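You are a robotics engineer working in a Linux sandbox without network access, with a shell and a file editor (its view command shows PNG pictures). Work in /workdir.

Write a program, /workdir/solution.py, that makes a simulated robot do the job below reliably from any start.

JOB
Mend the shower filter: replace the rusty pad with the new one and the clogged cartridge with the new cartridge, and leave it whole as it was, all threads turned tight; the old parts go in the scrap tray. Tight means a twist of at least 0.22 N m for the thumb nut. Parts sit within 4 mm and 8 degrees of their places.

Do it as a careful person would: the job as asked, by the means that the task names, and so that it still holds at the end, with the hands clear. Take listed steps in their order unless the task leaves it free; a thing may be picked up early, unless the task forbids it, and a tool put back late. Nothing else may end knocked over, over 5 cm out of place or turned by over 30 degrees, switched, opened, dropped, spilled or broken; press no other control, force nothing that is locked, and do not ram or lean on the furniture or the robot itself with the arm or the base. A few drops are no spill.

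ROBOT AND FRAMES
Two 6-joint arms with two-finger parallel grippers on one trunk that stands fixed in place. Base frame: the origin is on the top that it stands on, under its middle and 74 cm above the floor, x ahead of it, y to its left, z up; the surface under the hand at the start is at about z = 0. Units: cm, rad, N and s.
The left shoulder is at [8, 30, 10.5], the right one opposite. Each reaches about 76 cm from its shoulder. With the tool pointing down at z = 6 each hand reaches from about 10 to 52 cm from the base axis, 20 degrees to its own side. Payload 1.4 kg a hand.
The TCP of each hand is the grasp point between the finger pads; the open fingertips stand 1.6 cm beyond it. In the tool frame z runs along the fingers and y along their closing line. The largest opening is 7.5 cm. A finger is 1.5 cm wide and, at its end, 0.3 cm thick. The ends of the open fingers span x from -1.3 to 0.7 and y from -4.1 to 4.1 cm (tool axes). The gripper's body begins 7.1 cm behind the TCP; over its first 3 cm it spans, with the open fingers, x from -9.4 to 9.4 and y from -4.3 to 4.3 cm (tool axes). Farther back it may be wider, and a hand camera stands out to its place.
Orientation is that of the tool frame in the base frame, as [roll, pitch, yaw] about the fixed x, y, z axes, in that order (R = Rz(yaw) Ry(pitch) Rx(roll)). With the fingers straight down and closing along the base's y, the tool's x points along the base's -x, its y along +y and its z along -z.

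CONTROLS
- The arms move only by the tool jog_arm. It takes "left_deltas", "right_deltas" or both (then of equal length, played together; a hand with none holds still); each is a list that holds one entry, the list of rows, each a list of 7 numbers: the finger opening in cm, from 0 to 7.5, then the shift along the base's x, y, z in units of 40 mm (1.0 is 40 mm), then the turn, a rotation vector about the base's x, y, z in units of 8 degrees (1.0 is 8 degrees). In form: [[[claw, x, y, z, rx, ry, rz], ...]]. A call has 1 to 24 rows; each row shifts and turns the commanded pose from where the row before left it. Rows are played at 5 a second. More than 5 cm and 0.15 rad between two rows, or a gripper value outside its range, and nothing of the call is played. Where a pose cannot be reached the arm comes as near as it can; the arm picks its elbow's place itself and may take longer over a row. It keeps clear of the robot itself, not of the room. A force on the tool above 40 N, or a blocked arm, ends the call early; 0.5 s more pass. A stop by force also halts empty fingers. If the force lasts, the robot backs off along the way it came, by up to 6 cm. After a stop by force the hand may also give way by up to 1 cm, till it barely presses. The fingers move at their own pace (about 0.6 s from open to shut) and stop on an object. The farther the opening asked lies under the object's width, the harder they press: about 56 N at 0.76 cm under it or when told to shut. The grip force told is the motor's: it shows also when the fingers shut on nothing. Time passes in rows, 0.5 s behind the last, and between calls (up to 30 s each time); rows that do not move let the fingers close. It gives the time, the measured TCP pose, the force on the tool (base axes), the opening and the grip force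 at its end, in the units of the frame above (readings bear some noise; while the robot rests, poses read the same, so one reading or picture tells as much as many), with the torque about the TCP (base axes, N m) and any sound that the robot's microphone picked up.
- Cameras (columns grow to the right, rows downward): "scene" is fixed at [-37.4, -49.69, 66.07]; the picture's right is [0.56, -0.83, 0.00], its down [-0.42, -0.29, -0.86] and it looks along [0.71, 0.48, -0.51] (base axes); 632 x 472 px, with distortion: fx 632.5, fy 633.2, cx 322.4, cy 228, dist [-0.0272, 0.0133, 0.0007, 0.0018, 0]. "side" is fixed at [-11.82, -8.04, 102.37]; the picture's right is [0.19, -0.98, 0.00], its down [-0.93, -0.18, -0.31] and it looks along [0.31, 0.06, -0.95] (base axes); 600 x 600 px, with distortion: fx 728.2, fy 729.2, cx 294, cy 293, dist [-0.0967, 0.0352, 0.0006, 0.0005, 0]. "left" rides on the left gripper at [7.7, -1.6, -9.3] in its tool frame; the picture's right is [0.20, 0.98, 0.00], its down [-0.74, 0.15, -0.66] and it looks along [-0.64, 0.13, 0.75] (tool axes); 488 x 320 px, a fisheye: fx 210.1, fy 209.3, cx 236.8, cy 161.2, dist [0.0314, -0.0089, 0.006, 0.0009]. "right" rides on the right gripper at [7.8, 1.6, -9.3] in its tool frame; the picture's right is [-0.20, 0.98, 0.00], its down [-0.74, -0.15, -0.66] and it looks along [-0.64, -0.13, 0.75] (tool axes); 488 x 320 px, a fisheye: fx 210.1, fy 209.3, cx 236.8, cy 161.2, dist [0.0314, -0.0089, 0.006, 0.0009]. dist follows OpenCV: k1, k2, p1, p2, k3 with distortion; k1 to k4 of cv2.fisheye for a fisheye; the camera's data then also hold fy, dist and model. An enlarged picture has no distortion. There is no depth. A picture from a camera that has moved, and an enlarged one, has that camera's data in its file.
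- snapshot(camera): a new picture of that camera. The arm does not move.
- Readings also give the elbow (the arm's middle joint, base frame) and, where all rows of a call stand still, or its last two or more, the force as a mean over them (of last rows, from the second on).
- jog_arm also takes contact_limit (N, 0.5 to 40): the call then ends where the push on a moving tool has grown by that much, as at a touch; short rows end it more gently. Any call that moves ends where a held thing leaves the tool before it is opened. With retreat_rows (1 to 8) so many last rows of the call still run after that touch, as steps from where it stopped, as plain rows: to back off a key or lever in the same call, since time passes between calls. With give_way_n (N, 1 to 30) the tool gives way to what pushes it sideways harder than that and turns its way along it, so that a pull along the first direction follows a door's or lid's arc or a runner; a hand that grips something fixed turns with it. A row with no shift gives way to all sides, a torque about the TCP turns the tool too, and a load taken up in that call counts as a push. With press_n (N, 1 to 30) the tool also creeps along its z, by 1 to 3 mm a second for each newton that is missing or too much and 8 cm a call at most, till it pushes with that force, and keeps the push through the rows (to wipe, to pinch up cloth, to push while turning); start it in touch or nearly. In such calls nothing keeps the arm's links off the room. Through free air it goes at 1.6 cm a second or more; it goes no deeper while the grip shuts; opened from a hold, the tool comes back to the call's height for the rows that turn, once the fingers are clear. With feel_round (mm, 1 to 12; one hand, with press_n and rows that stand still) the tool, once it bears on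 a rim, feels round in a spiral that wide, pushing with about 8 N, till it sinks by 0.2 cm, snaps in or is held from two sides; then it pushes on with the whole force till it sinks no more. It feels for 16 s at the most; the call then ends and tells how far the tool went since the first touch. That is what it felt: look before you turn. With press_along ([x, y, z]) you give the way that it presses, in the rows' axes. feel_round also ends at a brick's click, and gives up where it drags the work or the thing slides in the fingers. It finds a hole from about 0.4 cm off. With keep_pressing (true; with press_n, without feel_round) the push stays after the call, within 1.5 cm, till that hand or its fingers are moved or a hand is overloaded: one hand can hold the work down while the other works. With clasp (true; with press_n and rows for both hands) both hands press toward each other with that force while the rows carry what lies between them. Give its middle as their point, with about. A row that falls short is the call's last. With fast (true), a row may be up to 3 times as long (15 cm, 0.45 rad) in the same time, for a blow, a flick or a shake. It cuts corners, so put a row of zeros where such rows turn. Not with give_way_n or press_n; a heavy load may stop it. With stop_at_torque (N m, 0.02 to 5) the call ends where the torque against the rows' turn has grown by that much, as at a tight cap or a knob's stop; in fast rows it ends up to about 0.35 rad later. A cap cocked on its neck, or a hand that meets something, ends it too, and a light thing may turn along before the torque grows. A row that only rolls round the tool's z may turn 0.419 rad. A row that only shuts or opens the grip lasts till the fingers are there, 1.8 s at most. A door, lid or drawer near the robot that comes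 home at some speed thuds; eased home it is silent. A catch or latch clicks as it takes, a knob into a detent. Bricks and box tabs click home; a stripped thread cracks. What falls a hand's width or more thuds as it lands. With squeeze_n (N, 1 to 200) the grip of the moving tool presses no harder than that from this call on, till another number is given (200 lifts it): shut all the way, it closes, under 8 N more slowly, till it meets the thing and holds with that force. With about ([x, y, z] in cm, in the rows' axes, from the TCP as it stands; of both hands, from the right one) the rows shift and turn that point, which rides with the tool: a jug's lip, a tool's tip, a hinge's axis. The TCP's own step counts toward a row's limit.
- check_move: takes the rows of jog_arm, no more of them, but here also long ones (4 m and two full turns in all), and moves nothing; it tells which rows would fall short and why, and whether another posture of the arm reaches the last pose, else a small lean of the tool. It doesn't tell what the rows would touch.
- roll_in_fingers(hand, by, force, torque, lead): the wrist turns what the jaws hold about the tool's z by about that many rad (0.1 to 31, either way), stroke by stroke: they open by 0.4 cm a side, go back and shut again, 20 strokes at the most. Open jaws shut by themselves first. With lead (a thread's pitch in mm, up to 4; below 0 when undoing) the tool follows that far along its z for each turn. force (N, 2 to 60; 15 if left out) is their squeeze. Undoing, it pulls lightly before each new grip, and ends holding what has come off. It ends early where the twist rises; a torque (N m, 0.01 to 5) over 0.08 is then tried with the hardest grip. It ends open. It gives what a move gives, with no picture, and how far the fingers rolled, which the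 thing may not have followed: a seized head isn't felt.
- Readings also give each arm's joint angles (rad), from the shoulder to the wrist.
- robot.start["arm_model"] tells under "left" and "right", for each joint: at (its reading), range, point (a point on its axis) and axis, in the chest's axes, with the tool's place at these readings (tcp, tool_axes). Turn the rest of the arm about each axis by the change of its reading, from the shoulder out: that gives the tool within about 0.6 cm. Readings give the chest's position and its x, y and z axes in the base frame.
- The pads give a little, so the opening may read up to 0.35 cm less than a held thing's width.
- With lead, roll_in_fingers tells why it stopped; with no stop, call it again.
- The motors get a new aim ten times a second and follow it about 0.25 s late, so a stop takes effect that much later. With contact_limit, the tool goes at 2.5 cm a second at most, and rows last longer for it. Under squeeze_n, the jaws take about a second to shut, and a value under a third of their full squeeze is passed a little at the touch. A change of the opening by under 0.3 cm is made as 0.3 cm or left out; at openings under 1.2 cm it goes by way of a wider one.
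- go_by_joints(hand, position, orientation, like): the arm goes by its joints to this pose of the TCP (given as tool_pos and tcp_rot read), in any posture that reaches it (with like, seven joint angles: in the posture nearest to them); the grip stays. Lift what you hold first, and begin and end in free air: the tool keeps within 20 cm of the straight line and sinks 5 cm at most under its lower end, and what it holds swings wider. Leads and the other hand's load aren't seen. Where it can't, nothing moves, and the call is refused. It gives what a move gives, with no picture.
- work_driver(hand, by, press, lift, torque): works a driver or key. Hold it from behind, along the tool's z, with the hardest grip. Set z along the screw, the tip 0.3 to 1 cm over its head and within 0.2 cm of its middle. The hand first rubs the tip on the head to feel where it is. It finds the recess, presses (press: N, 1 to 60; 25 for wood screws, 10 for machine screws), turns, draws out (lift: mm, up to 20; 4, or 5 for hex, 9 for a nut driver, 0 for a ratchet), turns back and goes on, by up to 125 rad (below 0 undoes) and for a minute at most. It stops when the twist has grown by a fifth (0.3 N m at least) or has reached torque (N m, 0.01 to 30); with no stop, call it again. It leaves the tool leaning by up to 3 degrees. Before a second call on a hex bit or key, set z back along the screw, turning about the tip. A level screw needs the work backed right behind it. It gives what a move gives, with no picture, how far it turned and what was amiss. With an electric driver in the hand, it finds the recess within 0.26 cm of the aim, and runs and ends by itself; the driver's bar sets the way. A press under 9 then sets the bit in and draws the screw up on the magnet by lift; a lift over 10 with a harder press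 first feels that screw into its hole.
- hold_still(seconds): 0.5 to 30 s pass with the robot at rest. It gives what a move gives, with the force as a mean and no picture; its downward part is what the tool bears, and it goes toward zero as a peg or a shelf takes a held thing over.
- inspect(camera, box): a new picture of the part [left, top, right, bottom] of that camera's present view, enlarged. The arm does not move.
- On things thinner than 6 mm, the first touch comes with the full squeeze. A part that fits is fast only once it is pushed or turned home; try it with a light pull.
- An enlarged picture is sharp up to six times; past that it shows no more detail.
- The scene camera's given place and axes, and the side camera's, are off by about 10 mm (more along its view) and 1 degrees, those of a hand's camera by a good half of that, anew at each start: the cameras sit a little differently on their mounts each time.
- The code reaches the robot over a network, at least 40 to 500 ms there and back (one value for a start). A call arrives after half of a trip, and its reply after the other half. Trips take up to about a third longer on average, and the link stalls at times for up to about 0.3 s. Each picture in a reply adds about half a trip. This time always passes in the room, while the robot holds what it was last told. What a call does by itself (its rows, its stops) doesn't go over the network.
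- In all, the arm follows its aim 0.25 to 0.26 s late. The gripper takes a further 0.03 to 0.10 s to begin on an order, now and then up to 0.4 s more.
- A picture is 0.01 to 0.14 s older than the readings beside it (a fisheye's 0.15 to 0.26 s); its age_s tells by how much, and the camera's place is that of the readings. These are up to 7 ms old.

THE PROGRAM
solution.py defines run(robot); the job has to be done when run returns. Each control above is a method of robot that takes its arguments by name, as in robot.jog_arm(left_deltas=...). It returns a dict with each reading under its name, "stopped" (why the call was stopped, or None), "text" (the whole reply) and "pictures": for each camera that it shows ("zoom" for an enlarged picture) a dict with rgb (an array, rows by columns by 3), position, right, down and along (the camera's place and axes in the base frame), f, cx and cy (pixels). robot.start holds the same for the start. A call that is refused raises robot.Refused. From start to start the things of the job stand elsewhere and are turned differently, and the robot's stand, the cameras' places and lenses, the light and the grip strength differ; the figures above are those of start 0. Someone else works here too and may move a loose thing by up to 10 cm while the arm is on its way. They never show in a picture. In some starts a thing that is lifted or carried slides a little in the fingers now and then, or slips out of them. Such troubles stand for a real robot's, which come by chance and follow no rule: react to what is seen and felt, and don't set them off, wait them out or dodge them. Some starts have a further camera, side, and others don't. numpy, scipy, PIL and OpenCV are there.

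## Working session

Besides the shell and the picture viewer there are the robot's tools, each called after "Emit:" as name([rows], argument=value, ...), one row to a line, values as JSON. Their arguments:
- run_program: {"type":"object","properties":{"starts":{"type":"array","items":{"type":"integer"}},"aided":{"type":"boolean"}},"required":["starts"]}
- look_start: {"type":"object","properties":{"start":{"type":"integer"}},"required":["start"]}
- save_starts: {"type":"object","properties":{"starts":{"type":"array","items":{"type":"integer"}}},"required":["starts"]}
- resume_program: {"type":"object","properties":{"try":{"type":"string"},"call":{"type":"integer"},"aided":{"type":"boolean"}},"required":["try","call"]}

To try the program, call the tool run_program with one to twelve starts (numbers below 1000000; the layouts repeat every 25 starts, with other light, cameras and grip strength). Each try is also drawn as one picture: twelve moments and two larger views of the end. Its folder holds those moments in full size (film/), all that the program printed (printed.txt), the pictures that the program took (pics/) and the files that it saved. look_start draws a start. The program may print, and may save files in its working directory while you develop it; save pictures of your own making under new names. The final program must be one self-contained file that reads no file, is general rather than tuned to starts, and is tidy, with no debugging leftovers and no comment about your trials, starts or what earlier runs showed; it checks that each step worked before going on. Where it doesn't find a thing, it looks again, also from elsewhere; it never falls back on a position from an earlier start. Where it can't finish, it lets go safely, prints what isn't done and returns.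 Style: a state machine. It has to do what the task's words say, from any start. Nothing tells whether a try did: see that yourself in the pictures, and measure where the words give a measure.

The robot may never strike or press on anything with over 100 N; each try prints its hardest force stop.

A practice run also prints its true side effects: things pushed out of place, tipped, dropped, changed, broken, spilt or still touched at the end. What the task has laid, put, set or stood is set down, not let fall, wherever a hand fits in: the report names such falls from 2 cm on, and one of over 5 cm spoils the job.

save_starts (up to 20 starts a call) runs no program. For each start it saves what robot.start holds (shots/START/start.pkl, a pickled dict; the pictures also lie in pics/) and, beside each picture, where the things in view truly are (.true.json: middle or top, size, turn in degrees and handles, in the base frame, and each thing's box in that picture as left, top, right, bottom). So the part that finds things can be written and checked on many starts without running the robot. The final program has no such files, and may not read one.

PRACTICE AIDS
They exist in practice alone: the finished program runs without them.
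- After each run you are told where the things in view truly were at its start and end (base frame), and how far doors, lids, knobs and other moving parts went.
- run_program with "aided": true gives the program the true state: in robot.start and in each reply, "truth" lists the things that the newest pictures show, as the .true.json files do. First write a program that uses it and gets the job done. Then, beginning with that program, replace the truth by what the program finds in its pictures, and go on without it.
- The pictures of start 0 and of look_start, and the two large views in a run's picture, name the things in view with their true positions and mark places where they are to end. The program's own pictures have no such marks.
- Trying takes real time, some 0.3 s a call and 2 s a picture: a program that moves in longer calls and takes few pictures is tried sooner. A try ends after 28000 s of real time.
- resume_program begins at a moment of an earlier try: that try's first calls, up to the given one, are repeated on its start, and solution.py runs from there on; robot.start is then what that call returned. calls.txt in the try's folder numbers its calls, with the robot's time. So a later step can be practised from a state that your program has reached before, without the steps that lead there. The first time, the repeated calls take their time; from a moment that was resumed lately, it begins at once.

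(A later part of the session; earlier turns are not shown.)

```bash
cd /workdir; ls; ls dev dev/src runs; cat dev/src/10_head.py; cat dev/src/30_cam.py
```

```text
dev
pics
runs
shots
solution.py
start0
view
dev:
__pycache__
cal.pkl
kin.py
lay.py
lib0.py
mont.py
rect.py
src
t1.py
t2.py
t3.py
t4.py
t5.py
t6.py
t7.py
t8.py
truth.py
vis.py

dev/src:
10_head.py
30_cam.py
40_models.py

runs:
003_start0
004_start0
005_start0
006_start0
007_start0
007_start16
007_start9
"""Mends the shower filter: strips the rod, scraps the old pad and cartridge, rebuilds it with the new ones.

All lengths are in cm. The joint readings are corrected by a model that is fitted to the hand cameras' views of
the filter; every part is found again just before it is taken, and measured in the fingers before it is threaded.
"""
from dataclasses import dataclass

import cv2
import numpy as np
from scipy.spatial.transform import Rotation

UP = np.array([0.0, 0.0, 1.0])
deg = np.radians


class Trouble(Exception):
    """A step did not work."""


class Slipped(Trouble):
    """The held part has left the fingers."""


def turn(vector):
    return Rotation.from_rotvec(vector).as_matrix()


def turn_of(matrix):
    return Rotation.from_matrix(matrix).as_rotvec()


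def about_z(angle):
    return turn(np.multiply.outer(angle, UP))


def heading(vector):
    return np.arctan2(vector[..., 1], vector[..., 0])


def length(vector):
    return np.linalg.norm(vector, axis=-1)


def unit(vector):
    return vector / (length(vector)[..., None] + 1e-12)


def wrap(angle):
    return (angle + np.pi) % (2 * np.pi) - np.pi


def at_height(point, z):
    return np.array([point[0], point[1], z])


# ---------------------------------------------------------------- pictures

# Weights of red, green and blue in which a thing stands out from its background.
CHANNELS = {"dark": [-1 / 3] * 3, "bright": [1 / 3] * 3, "red": [1, -0.5, -0.5], "green": [-0.7, 1, -0.3],
            "blue": [-0.7, -0.3, 1], "slate": [-0.7, -0.3, 0.3], "yellow": [0.5, 0.5, -1], "rust": [1, 0, -1]}


class View:
    """A picture with its lens and its camera's place; the rows of axes are right, down and along."""

    def __init__(self, picture, eye=None, axes=None, gain=1.0):
        self.lens = picture
        self.rgb = picture["rgb"].astype(np.float32) * np.float32(gain)
        self.eye = np.array(picture["position"], float) if eye is None else eye
        self.axes = np.array([picture[k] for k in ("right", "down", "along")]) if axes is None else axes
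        self.f = picture["f"]
        self.blocked = lambda points: np.zeros(points.shape[:-1], bool)
        self._channels = {}

    def project(self, points):
        lens, d = self.lens, (points - self.eye) @ self.axes.T
        if lens.get("model") == "fisheye":
            r = np.hypot(d[..., 0], d[..., 1]) + 1e-9
            a = np.arctan2(r, d[..., 2])
            scale = a * np.polyval([*lens["dist"][::-1], 1], np.minimum(a, 1.5) ** 2) / r
            x, y = d[..., 0] * scale, d[..., 1] * scale
        else:
            depth = np.maximum(d[..., 2], 0.01)
            x, y = d[..., 0] / depth, d[..., 1] / depth
            if "dist" in lens:
                k1, k2, p1, p2, k3 = lens["dist"]
                r2 = np.minimum(x * x + y * y, 1.0)
                g = 1 + k1 * r2 + k2 * r2 ** 2 + k3 * r2 ** 3
                x, y = x * g + 2 * p1 * x * y + p2 * (r2 + 2 * x * x), y * g + p1 * (r2 + 2 * y * y) + 2 * p2 * x * y
        return np.stack([lens["cx"] + self.f * x, lens["cy"] + lens.get("fy", self.f) * y], -1)

    def shows(self, pixels, border=3):
        rows, columns = self.rgb.shape[:2]
        inside = ((pixels > border) & (pixels < [columns - 1 - border, rows - 1 - border])).all(-1)
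        if self.lens.get("model") == "fisheye":
            inside &= length(pixels - [columns / 2, rows / 2]) < 0.46 * columns
        return inside

    def channel(self, name, blur=0.9):
        if (name, blur) not in self._channels:
            image = self.rgb if name == "any" else self.rgb @ np.array(CHANNELS[name], np.float32)
            self._channels[name, blur] = cv2.GaussianBlur(image, (0, 0), blur)
        return self._channels[name, blur]

    def sample(self, name, pixels, blur=0.9):
        flat = pixels.reshape(-1, 2).astype(np.float32)
        grid = np.resize(flat, (-(-len(flat) // 1024), 1024, 2))
        values = cv2.remap(self.channel(name, blur), grid, None, cv2.INTER_LINEAR, borderMode=cv2.BORDER_REPLICATE)
        return values.reshape(-1, *values.shape[2:])[:len(flat)].reshape(pixels.shape[:-1] + values.shape[2:])

    def table_gain(self):
        """The gains that turn the table's colour into a middle grey."""
        pixels = self.project(np.mgrid[0:45, -45:45, 0:1].reshape(3, -1).T.astype(float))
        return 105.0 / np.median(self.sample("any", pixels[self.shows(pixels)]), axis=0)


@dataclass
class Edges:
    """Points on a model's edges with their directions; the model's side is the higher one in the channel."""
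    points: np.ndarray
    along: np.ndarray
    outward: np.ndarray
    channel: str
    weight: float = 1.0

    def only(self, mask):
        return Edges(self.points[mask], self.along[mask], self.outward[mask], self.channel, self.weight)

    def clear_of(self, eye, cylinders):
        """Without the points that lie behind upright cylinders (radius, bottom, top) on the model's axis."""
        seen = np.ones(len(self.points), bool)
        for cylinder in cylinders:
            seen &= ~behind_cylinder(self.points, eye, *cylinder)
        return self.only(seen)

    def in_view(self, view, rot, pos):
        """The points' pixels, and there the edge's direction and its outward normal."""
        world = self.points @ rot.T + pos
        pixels = view.project(world)
        along = unit(view.project(world + 0.01 * self.along @ rot.T) - pixels)
        normal = along[:, ::-1] * [1, -1]
        outward = view.project(world + 0.01 * self.outward @ rot.T) - pixels
        return pixels, along, normal * np.sign((outward * normal).sum(1))[:, None]


def joined(pieces, channel, weight=1.0):
    return Edges(*(np.vstack(column) for column in zip(*pieces)), channel, weight)


def line(start, end, outward, count, inset=0.1):
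    start, end = np.array(start, float), np.array(end, float)
    points = start + np.linspace(inset, 1 - inset, count)[:, None] * (end - start)
    return points, np.tile(unit(end - start), (count, 1)), np.tile(np.array(outward, float), (count, 1))


def circle(radius, z, count, sense=1):
    a = (np.arange(count) + 0.5) * 2 * np.pi / count
    radial = np.c_[np.cos(a), np.sin(a), 0 * a]
    return radius * radial + z * UP, np.cross(UP, radial), sense * radial


def behind_cylinder(points, eye, radius, bottom, top):
    ray = eye - points
    rise = np.where(np.abs(ray[..., 2]) < 1e-9, 1e-9, ray[..., 2])
    a, b = (bottom - points[..., 2]) / rise, (top - points[..., 2]) / rise
    first, last = np.maximum(np.minimum(a, b), 0), np.minimum(np.maximum(a, b), 1)
    nearest = -(points[..., :2] * ray[..., :2]).sum(-1) / ((ray[..., :2] ** 2).sum(-1) + 1e-9)
    nearest = np.clip(nearest, first, np.maximum(first, last))
    return (last > first) & (length(points[..., :2] + nearest[..., None] * ray[..., :2]) < radius)


def outline(profile, eye, count=48, sides=5):
    """The silhouette of a convex solid of revolution with the profile (radius, z), as pieces of edges."""
    profile = np.array(profile, float)
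    radial, along, _ = circle(1.0, 0.0, count)
    corners = radial[:, None] * profile[None, :, :1] + UP * profile[None, :, 1:]
    sight = np.arctan2(eye[2] - corners[..., 2], ((eye - corners) * radial[:, None]).sum(-1))
    sight = wrap(sight - sight[:, :1]) + sight[:, :1]
    pieces, each = [], np.arange(count)
    for corner, sense in ((sight.argmax(1), -1), (sight.argmin(1), 1)):
        slope = sight[each, corner] + sense * np.pi / 2
        outward = radial * np.cos(slope)[:, None] + UP * np.sin(slope)[:, None]
        points = corners[each, corner]
        good = (np.cos(slope) > 0.02) & (np.abs(np.sin(slope)) > 0.12)
        good &= ((points - UP * profile[:, 1].mean()) * outward).sum(1) > 0
        pieces.append((points[good], along[good], outward[good]))
    radius = profile[:, 0].max()
    wall = profile[profile[:, 0] == radius, 1]
    if sides and length(eye[:2]) > 1.2 * radius:
        for sense in (-1, 1):
            outward = about_z(heading(eye) + sense * np.arccos(radius / length(eye[:2])))[:, 0]
            foot = radius * outward
            pieces.append(line(foot + wall.min() * UP, foot + wall.max() * UP, outward, sides, 0.5 / sides))
    return pieces


def edge_candidates(view, edges, pixels, along, normal, reach):
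    """Offsets along the normals and strengths of the four best steps in the picture near each pixel."""
    steps = np.arange(-reach - 1, reach + 1.01, 0.5)
    strip = (pixels[:, None, None] + steps[:, None, None] * normal[:, None, None]
             + 1.2 * np.arange(-2, 3)[:, None] * along[:, None, None])
    values = view.sample(edges.channel, strip).mean(2)
    drop = values[:, :-2] - values[:, 2:]
    if edges.channel == "any":
        drop = np.sqrt((drop ** 2).mean(-1))
    before, here, after = drop[:, :-2], drop[:, 1:-1], drop[:, 2:]
    peaks = np.where((here >= before) & (here > after), np.maximum(here, 0), 0)
    best = np.arange(len(pixels))[:, None], np.argsort(-peaks, 1)[:, :4]
    between = (before - after)[best] / np.minimum((before - 2 * here + after)[best], -1e-6)
    return steps[2:-2][best[1]] + 0.25 * np.clip(between, -1, 1), peaks[best]


@dataclass
class Fit:
    """A model's pose, the information on its (turn, shift), and the shares of its edges that were found."""
    rot: np.ndarray
    pos: np.ndarray
    information: np.ndarray
    score: float = 0.0
    shares: tuple = ()
    count: int = 0


def fit_edges(view, model, rot, pos, spread, reaches=(10, 5, 3), about=None):
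    """Pulls the model's edges onto the picture's; spread is the pose's uncertainty (turn, shift) about a pose."""
    prior_rot, prior_pos = about or (rot, pos)
    prior = np.diag(np.array(spread, float) ** -2) if np.ndim(spread) == 1 else np.linalg.inv(spread)
    for reach in reaches:
        groups = []
        for edges in model(rot.T @ (view.eye - pos)):
            world = edges.points @ rot.T + pos
            edges = edges.only(view.shows(view.project(world), 4) & ~view.blocked(world))
            if len(edges.points):
                pixels, along, normal = edges.in_view(view, rot, pos)
                groups.append((edges, pixels, normal, *edge_candidates(view, edges, pixels, along, normal, reach)))
            else:
                groups.append(None)
        if not any(groups):
            return Fit(rot, pos, np.zeros((6, 6)))
        for width in (0.5 * reach, 0.35 * reach, 0.25 * reach, max(0.7, 0.18 * reach)):
            information, pull, found = np.zeros((6, 6)), np.zeros(6), []
            for edges, pixels, normal, offsets, strengths in filter(None, groups):
                arms = edges.points @ rot.T
                now = view.project(arms + pos)
                slopes = ((view.project(arms + pos + 1e-3 * np.eye(3)[:, None]) - now) * normal).sum(-1).T * 1e3
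                slopes = np.c_[np.cross(arms, slopes), slopes]
                misses = offsets - ((now - pixels) * normal).sum(1)[:, None]
                belief = strengths ** 2 / (strengths ** 2 + 2.5 ** 2) * np.exp(-0.5 * (misses / width) ** 2)
                belief *= np.sqrt(strengths / (strengths.max(1, keepdims=True) + 1e-6))
                belief /= belief.sum(1, keepdims=True) + 0.15
                weight = edges.weight / (2 * max(width, 1.0)) ** 2
                information += weight * slopes.T @ (slopes * belief.sum(1)[:, None])
                pull += weight * slopes.T @ (belief * misses).sum(1)
                found.append(belief.sum(1) > 0.5)
            away = np.r_[turn_of(rot @ prior_rot.T), pos - prior_pos]
            step = np.linalg.solve(information + prior, pull - prior @ away)
            rot, pos = turn(step[:3]) @ rot, pos + step[3:]
    shares, hits = iter([hit.mean() for hit in found]), np.concatenate(found)
    return Fit(rot, pos, information, hits.mean(), tuple(next(shares) if g else np.nan for g in groups), len(hits))


def contrast(view, model, rots, places, eye, grain):
    """How well the model, as seen from eye in its own frame, stands out at each of many poses (0 to 1)."""
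    blur = round(float(np.clip(0.6 * grain * view.f / np.median(length(places - view.eye)), 0.7, 12)), 1)
    total, weights = np.zeros(len(places)), 0.0
    for edges in model(eye):
        if not len(edges.points):
            continue
        inner, outer = (np.einsum("nij,kj->nki", rots, edges.points + s * grain * edges.outward) + places[:, None]
                        for s in (-1, 1))
        pixels = view.project(inner), view.project(outer)
        step = view.sample(edges.channel, pixels[0], blur) - view.sample(edges.channel, pixels[1], blur)
        if edges.channel == "any":
            step = np.abs(step).mean(-1)
        seen = view.shows(pixels[0]) & view.shows(pixels[1])
        total += edges.weight * (seen * step / (np.abs(step) + 10)).sum(1)
        weights += edges.weight * len(edges.points)
    return total / weights


def slide(view, model, rot, pos, span, deep=0.0):
    """The position within span across the line of sight, and deep along it, where the model stands out best."""
    sight = unit(pos - view.eye)
    across = unit(np.cross(sight, view.axes[1]))
    frame = np.array([across, np.cross(sight, across), sight])
    while True:
        grain = span / 8
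        offsets = np.stack(np.meshgrid(*[np.linspace(-span, span, 17)] * 2, np.unique([-deep, 0, deep])), -1)
        places = pos + offsets.reshape(-1, 3) @ frame
        rots = np.broadcast_to(rot, (len(places), 3, 3))
        pos = places[contrast(view, model, rots, places, rot.T @ (view.eye - pos), grain).argmax()]
        if grain < 0.12:
            return pos
        span, deep = 2.5 * grain, deep / 2


def scan(view, model, centre, span, grain, yaws=None, count=4, apart=3.0):
    """The best places (score, position, yaw) of a model on the table; a round one is given no yaws."""
    axes = [np.arange(c - s, c + s + 1e-6, grain) for c, s in zip(centre[:2], np.broadcast_to(span, 2))]
    places = np.stack(np.meshgrid(*axes, [centre[2]]), -1).reshape(-1, 3)
    places = places[view.shows(view.project(places), -20)]
    if not len(places):
        return []
    sight = view.eye - places
    if yaws is None:
        angles = heading(sight)
        eye = np.array([np.median(length(sight[:, :2])), 0, np.median(sight[:, 2])])
        scores = np.concatenate([contrast(view, model, about_z(angles[i:i + 4000]), places[i:i + 4000], eye, grain)
                                 for i in range(0, len(places), 4000)])
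    else:
        table = [contrast(view, model, np.broadcast_to(about_z(yaw), (len(places), 3, 3)), places,
                          about_z(-yaw) @ np.median(sight, axis=0), grain) for yaw in yaws]
        scores, angles = np.max(table, 0), np.array(yaws)[np.argmax(table, 0)]
    best = []
    for _ in range(count):
        i = scores.argmax()
        if scores[i] > 0:
            best.append((scores[i], places[i], angles[i]))
        scores = np.where(length(places - places[i]) < apart, -1, scores)
    return best
```

```bash
cd /workdir; cat dev/src/40_models.py; cat dev/kin.py; cat dev/lib0.py
```

```text
# ---------------------------------------------------------------- what the things look like

def puck(radius, bottom, top, chamfer=0.07):
    return [(radius - chamfer, bottom), (radius, bottom + chamfer), (radius, top - chamfer), (radius - chamfer, top)]


def plate_edges(eye, cylinders, count=20):
    pieces, bevel = [], 0.12
    for outward, half, side in (((1, 0, 0), 4.5, 5.0), ((-1, 0, 0), 4.5, 5.0),
                                ((0, 1, 0), 5.0, 4.5), ((0, -1, 0), 5.0, 4.5)):
        outward = np.array(outward, float)
        corner = outward * (half - bevel) + UP * (bevel if eye @ outward > half else 0.6 - bevel)
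        along = np.cross(UP, outward)
        normal = unit(np.cross(along, eye - corner))
        middle = corner + bevel * normal
        pieces.append(line(middle - side * along, middle + side * along, normal, count, 0.05))
    edges = joined(pieces, "slate").clear_of(eye, [(3.75, 0.6, 4.1), *cylinders])
    under_ports = np.abs(edges.points[:, 0] + (eye[0] - edges.points[:, 0]) * 2.0 / eye[2]) < 1.6
    return edges.only(~under_ports)


def crown_model(eye):
    """The round upper end of the whole filter: nut, ring and disc."""
    nut, ring = (1.85, 15.55, 17.0), (1.35, 14.2, 15.1)
    return [joined(outline(puck(1.77, 15.6, 16.9, 0.1), eye, 20, 2), "dark"),
            joined(outline(puck(1.3, 14.2, 15.1), eye, 20, 2), "red").clear_of(eye, [nut]),
            joined(outline(puck(2.25, 12.0, 13.2), eye, 20, 2), "green").clear_of(eye, [nut, ring])]


def whole_filter_model(eye):
    nut = (1.85, 15.55, 17.0)
    return [plate_edges(eye, [(3.0, 4.0, 14.2), nut]),
            joined(outline(puck(1.77, 15.6, 16.9, 0.1), eye, 48, 4), "dark", 0.5).clear_of(eye, []),
            joined(outline(puck(1.3, 14.2, 15.1), eye, 48, 4), "red").clear_of(eye, [nut])]


def tray_model(eye):
    pieces = []
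    for quarter in range(4):
        outward, along = about_z(quarter * np.pi / 2).T[:2]
        facing = eye @ outward > 7.5
        middle = outward * (7.3 if facing else 7.5) + UP * (0.2 if facing else 2.9)
        pieces.append(line(middle - 7 * along, middle + 7 * along, unit(np.cross(along, eye - middle)), 8))
    return [joined(pieces, "yellow")]


def leaflet_model(eye):
    """The leaflet's printed face; its own x points away from the reader."""
    a, b, c, d = (-9.65, 21, 0.1), (-9.65, -21, 0.1), (5.5, -21, 26.5), (5.5, 21, 26.5)
    return [joined([line(a, b, (-0.5, 0, -0.87), 14, 0.03), line(b, c, (0, -1, 0), 10, 0.04),
                    line(c, d, (0.5, 0, 0.87), 14, 0.03), line(d, a, (0, 1, 0), 10, 0.04)], "bright")]


def finger_model(width):
    pieces = []
    for s in (-1, 1):
        def at(x, y, z):
            return x, s * (width / 2 + y), z
        front, back, outer = at(0.514, 0.06, 1.63), at(-0.77, 0.06, 1.6), at(0.514, 0.33, 1.57)
        bend = at(0.514, 0.816, -1.125)
        pieces += [line(front, back, (0, -s, 0.3), 5), line(back, at(-3.39, 0.133, -1.5), (0, -s, 0), 14),
                   line(outer, bend, (0, s, 0), 12), line(bend, at(0.514, 2.22, -4.5), (0, s, 0), 12),
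                   line(at(0.514, 0.09, 1.57), at(0.514, 0.3, 1.57), (0.3, 0, 1), 4)]
    edges = joined(pieces, "dark")
    return lambda eye: [edges]


def pad_model(eye):
    return [joined([circle(2.1, 1.97, 24)], "bright"), joined([circle(0.52, 1.97, 8, -1)], "bright")]


def cartridge_model(eye):
    return [joined(outline(puck(2.2, 5.5, 6.0), eye, 24, 1), "blue"), joined([circle(0.52, 5.97, 8, -1)], "blue")]


import numpy as np
from scipy.spatial.transform import Rotation as Rot
J=[0,1,3,4,5,6]
def rotv(v):
    v=np.asarray(v,float); a=np.linalg.norm(v)
    if a<1e-12: return np.eye(3)
    k=v/a; K=np.array([[0,-k[2],k[1]],[k[2],0,-k[0]],[-k[1],k[0],0]])
    return np.eye(3)+np.sin(a)*K+(1-np.cos(a))*K@K
def logR(R): return Rot.from_matrix(R).as_rotvec()
class Kin:
    def __init__(s,start,side):
        m=start['arm_model'][side]; c=np.array(start['chest position']); A=np.array(start['chest axes']).T
        s.q0=np.array(m['at'])[J]; s.lo,s.hi=np.array(m['range'])[J].T
        s.pt=np.array(m['point'])[J]@A.T+c; ax=np.array(m['axis'])[J]@A.T; s.ax=ax/np.linalg.norm(ax,axis=1)[:,None]
        s.p=A@np.array(m['tcp'])+c; s.R=Rot.from_matrix(A@np.array(m['tool_axes']).T).as_matrix()
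    def fk(s,q,jac=False):
        R=np.eye(3); t=np.zeros(3); P=[];W=[]
        for i in range(6):
            P.append(R@s.pt[i]+t); W.append(R@s.ax[i])
            Ri=rotv(s.ax[i]*(q[i]-s.q0[i])); t=t+R@(s.pt[i]-Ri@s.pt[i]); R=R@Ri
        p=R@s.p+t
        if not jac: return p,R@s.R
        P=np.array(P);W=np.array(W)
        return p,R@s.R,np.vstack([np.cross(W,p-P).T,W.T]),P
    def ik(s,p,R,q=None):
        if q is None:
            q=s.q0.copy(); d=p-s.pt[0]; q[0]=np.arctan2(d[1],d[0])*s.ax[0][2]
            _,R0=s.fk(q); q[5]=-np.arctan2(R[:,0]@R0[:,1],R[:,0]@R0[:,0])*s.ax[5][2]
        for _ in range(40):
            pp,RR,Jc,_=s.fk(q,True)
            e=np.r_[p-pp,logR(R@RR.T)*20]; Jc[3:]*=20
            if np.abs(e).max()<1e-3: return q,float(np.minimum(q-s.lo,s.hi-q).min())
            dq=np.linalg.solve(Jc.T@Jc+0.05*np.eye(6),Jc.T@e); q=q+dq*min(1,0.4/np.abs(dq).max())
        return q,-9.
DOWN=np.diag([-1.,1,-1])
def pose(yaw,tilt): return rotv([0,0,yaw])@DOWN@rotv([0,tilt,0])
import numpy as np, cv2, pickle, sys
from kin import *
def cam_axes(p): return np.array([p['right'],p['down'],p['along']])
def project(p,X):
    d=(np.atleast_2d(X)-p['position'])@cam_axes(p).T
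    x,y=d[:,0]/d[:,2],d[:,1]/d[:,2]; m=p.get('model')
    if m=='fisheye':
        r=np.hypot(d[:,0],d[:,1])+1e-9; t=np.arctan2(r,d[:,2]); k=p['dist']
        td=t*(1+k[0]*t**2+k[1]*t**4+k[2]*t**6+k[3]*t**8); x,y=d[:,0]/r*td,d[:,1]/r*td
    elif m=='radial':
        k1,k2,p1,p2,k3=p['dist']; r2=x*x+y*y; g=1+k1*r2+k2*r2**2+k3*r2**3
        x,y=x*g+2*p1*x*y+p2*(r2+2*x*x),y*g+p1*(r2+2*y*y)+2*p2*x*y
    return np.c_[p['cx']+p['f']*x,p['cy']+p.get('fy',p['f'])*y]
class Arm:
    def __init__(s,robot,side,start=None):
        s.robot=robot; s.side=side; st=start or robot.start; s.K=Kin(st,side); s.log=[]
        pc=st['pictures'][side]; s.take(st); s.lens={k:v for k,v in pc.items() if k!='rgb'}
        s.cp=s.R.T@(pc['position']-s.p); s.cR=cam_axes(pc)@s.R
        s.claw=7.5
        if start is not None: s.take(robot.hold_still(seconds=0.5))
    def take(s,r):
        n=s.side; s.r=r
        s.p=np.array(r[n+'_tool_pos']); s.R=Rot.from_euler('xyz',r[n+'_tcp_rot']).as_matrix(); s.q=np.array(r[n+'_joint angles'])[J]
        s.F=np.array(r.get(n+'_mean force',r[n+'_force'])); s.T=np.array(r[n+'_torque']); s.w=r[n+'_width']; s.g=r[n+'_gripper_force']
    def jog(s,rows,**k):
        r=s.robot.jog_arm(**{s.side+'_deltas':[[[float(v) for v in row] for row in rows]]},**k); s.take(r); return r
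    def shift(s,d,w=(0,0,0),step=2.5,ast=0.13,hold=0,**k):
        d=np.array(d,float); w=np.array(w,float)
        n=max(1,int(np.ceil(max(np.linalg.norm(d)/step,np.linalg.norm(w)/ast))))
        rows=[[s.claw,*(d/n/4),*(np.degrees(w)/n/8)]]*n+[[s.claw,0,0,0,0,0,0]]*hold
        for i in range(0,len(rows),24):
            r=s.jog(rows[i:i+24],**k)
            if r['stopped']: print('STOP',r['stopped']); break
        return r
    def goto(s,p,R,n=2,**k):
        for i in range(n):
            s.shift(np.array(p)-s.p,logR(R@s.R.T),**k)
    def grip(s,w,**k):
        s.claw=w; return s.jog([[w,0,0,0,0,0,0]],**k)
    def cam(s):
        c=dict(s.lens); A=s.cR@s.R.T; c.update(position=s.p+s.R@s.cp,right=A[0],down=A[1],along=A[2]); return c
    def zoom(s,X,rad,tag=''):
        c=s.cam(); X=np.array(X,float); A=cam_axes(c)
        u=project(c,X)[0]; h=max(20,210*np.arctan(rad/np.linalg.norm(X-c['position'])))
        box=[int(max(0,u[0]-h)),int(max(0,u[1]-h)),int(min(488,u[0]+h)),int(min(320,u[1]+h))]
        r=s.robot.inspect(camera=s.side,box=box); p=r['pictures']['zoom']
        s.log.append(dict(pic=p,p=s.p,R=s.R,q=s.q,w=s.w,tag=tag,truth=r.get('truth'))); return p
    def snap(s,tag=''):
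        r=s.robot.snapshot(camera=s.side); p=r['pictures'][s.side]
        s.log.append(dict(pic=p,p=s.p,R=s.R,q=s.q,w=s.w,tag=tag,truth=r.get('truth'))); return p
    def radial(s,X): d=np.array(X)[:2]-s.K.pt[0][:2]; return np.arctan2(d[1],d[0])
    def say(s,t=''): print(t,'t',s.r['t'],'p',s.p,'F',s.F,'T',s.T,'w',s.w,'g',s.g,s.r['stopped'] or '')
    def save(s,n='log.pkl'): pickle.dump(s.log,open(n,'wb'))
rad=np.radians
```

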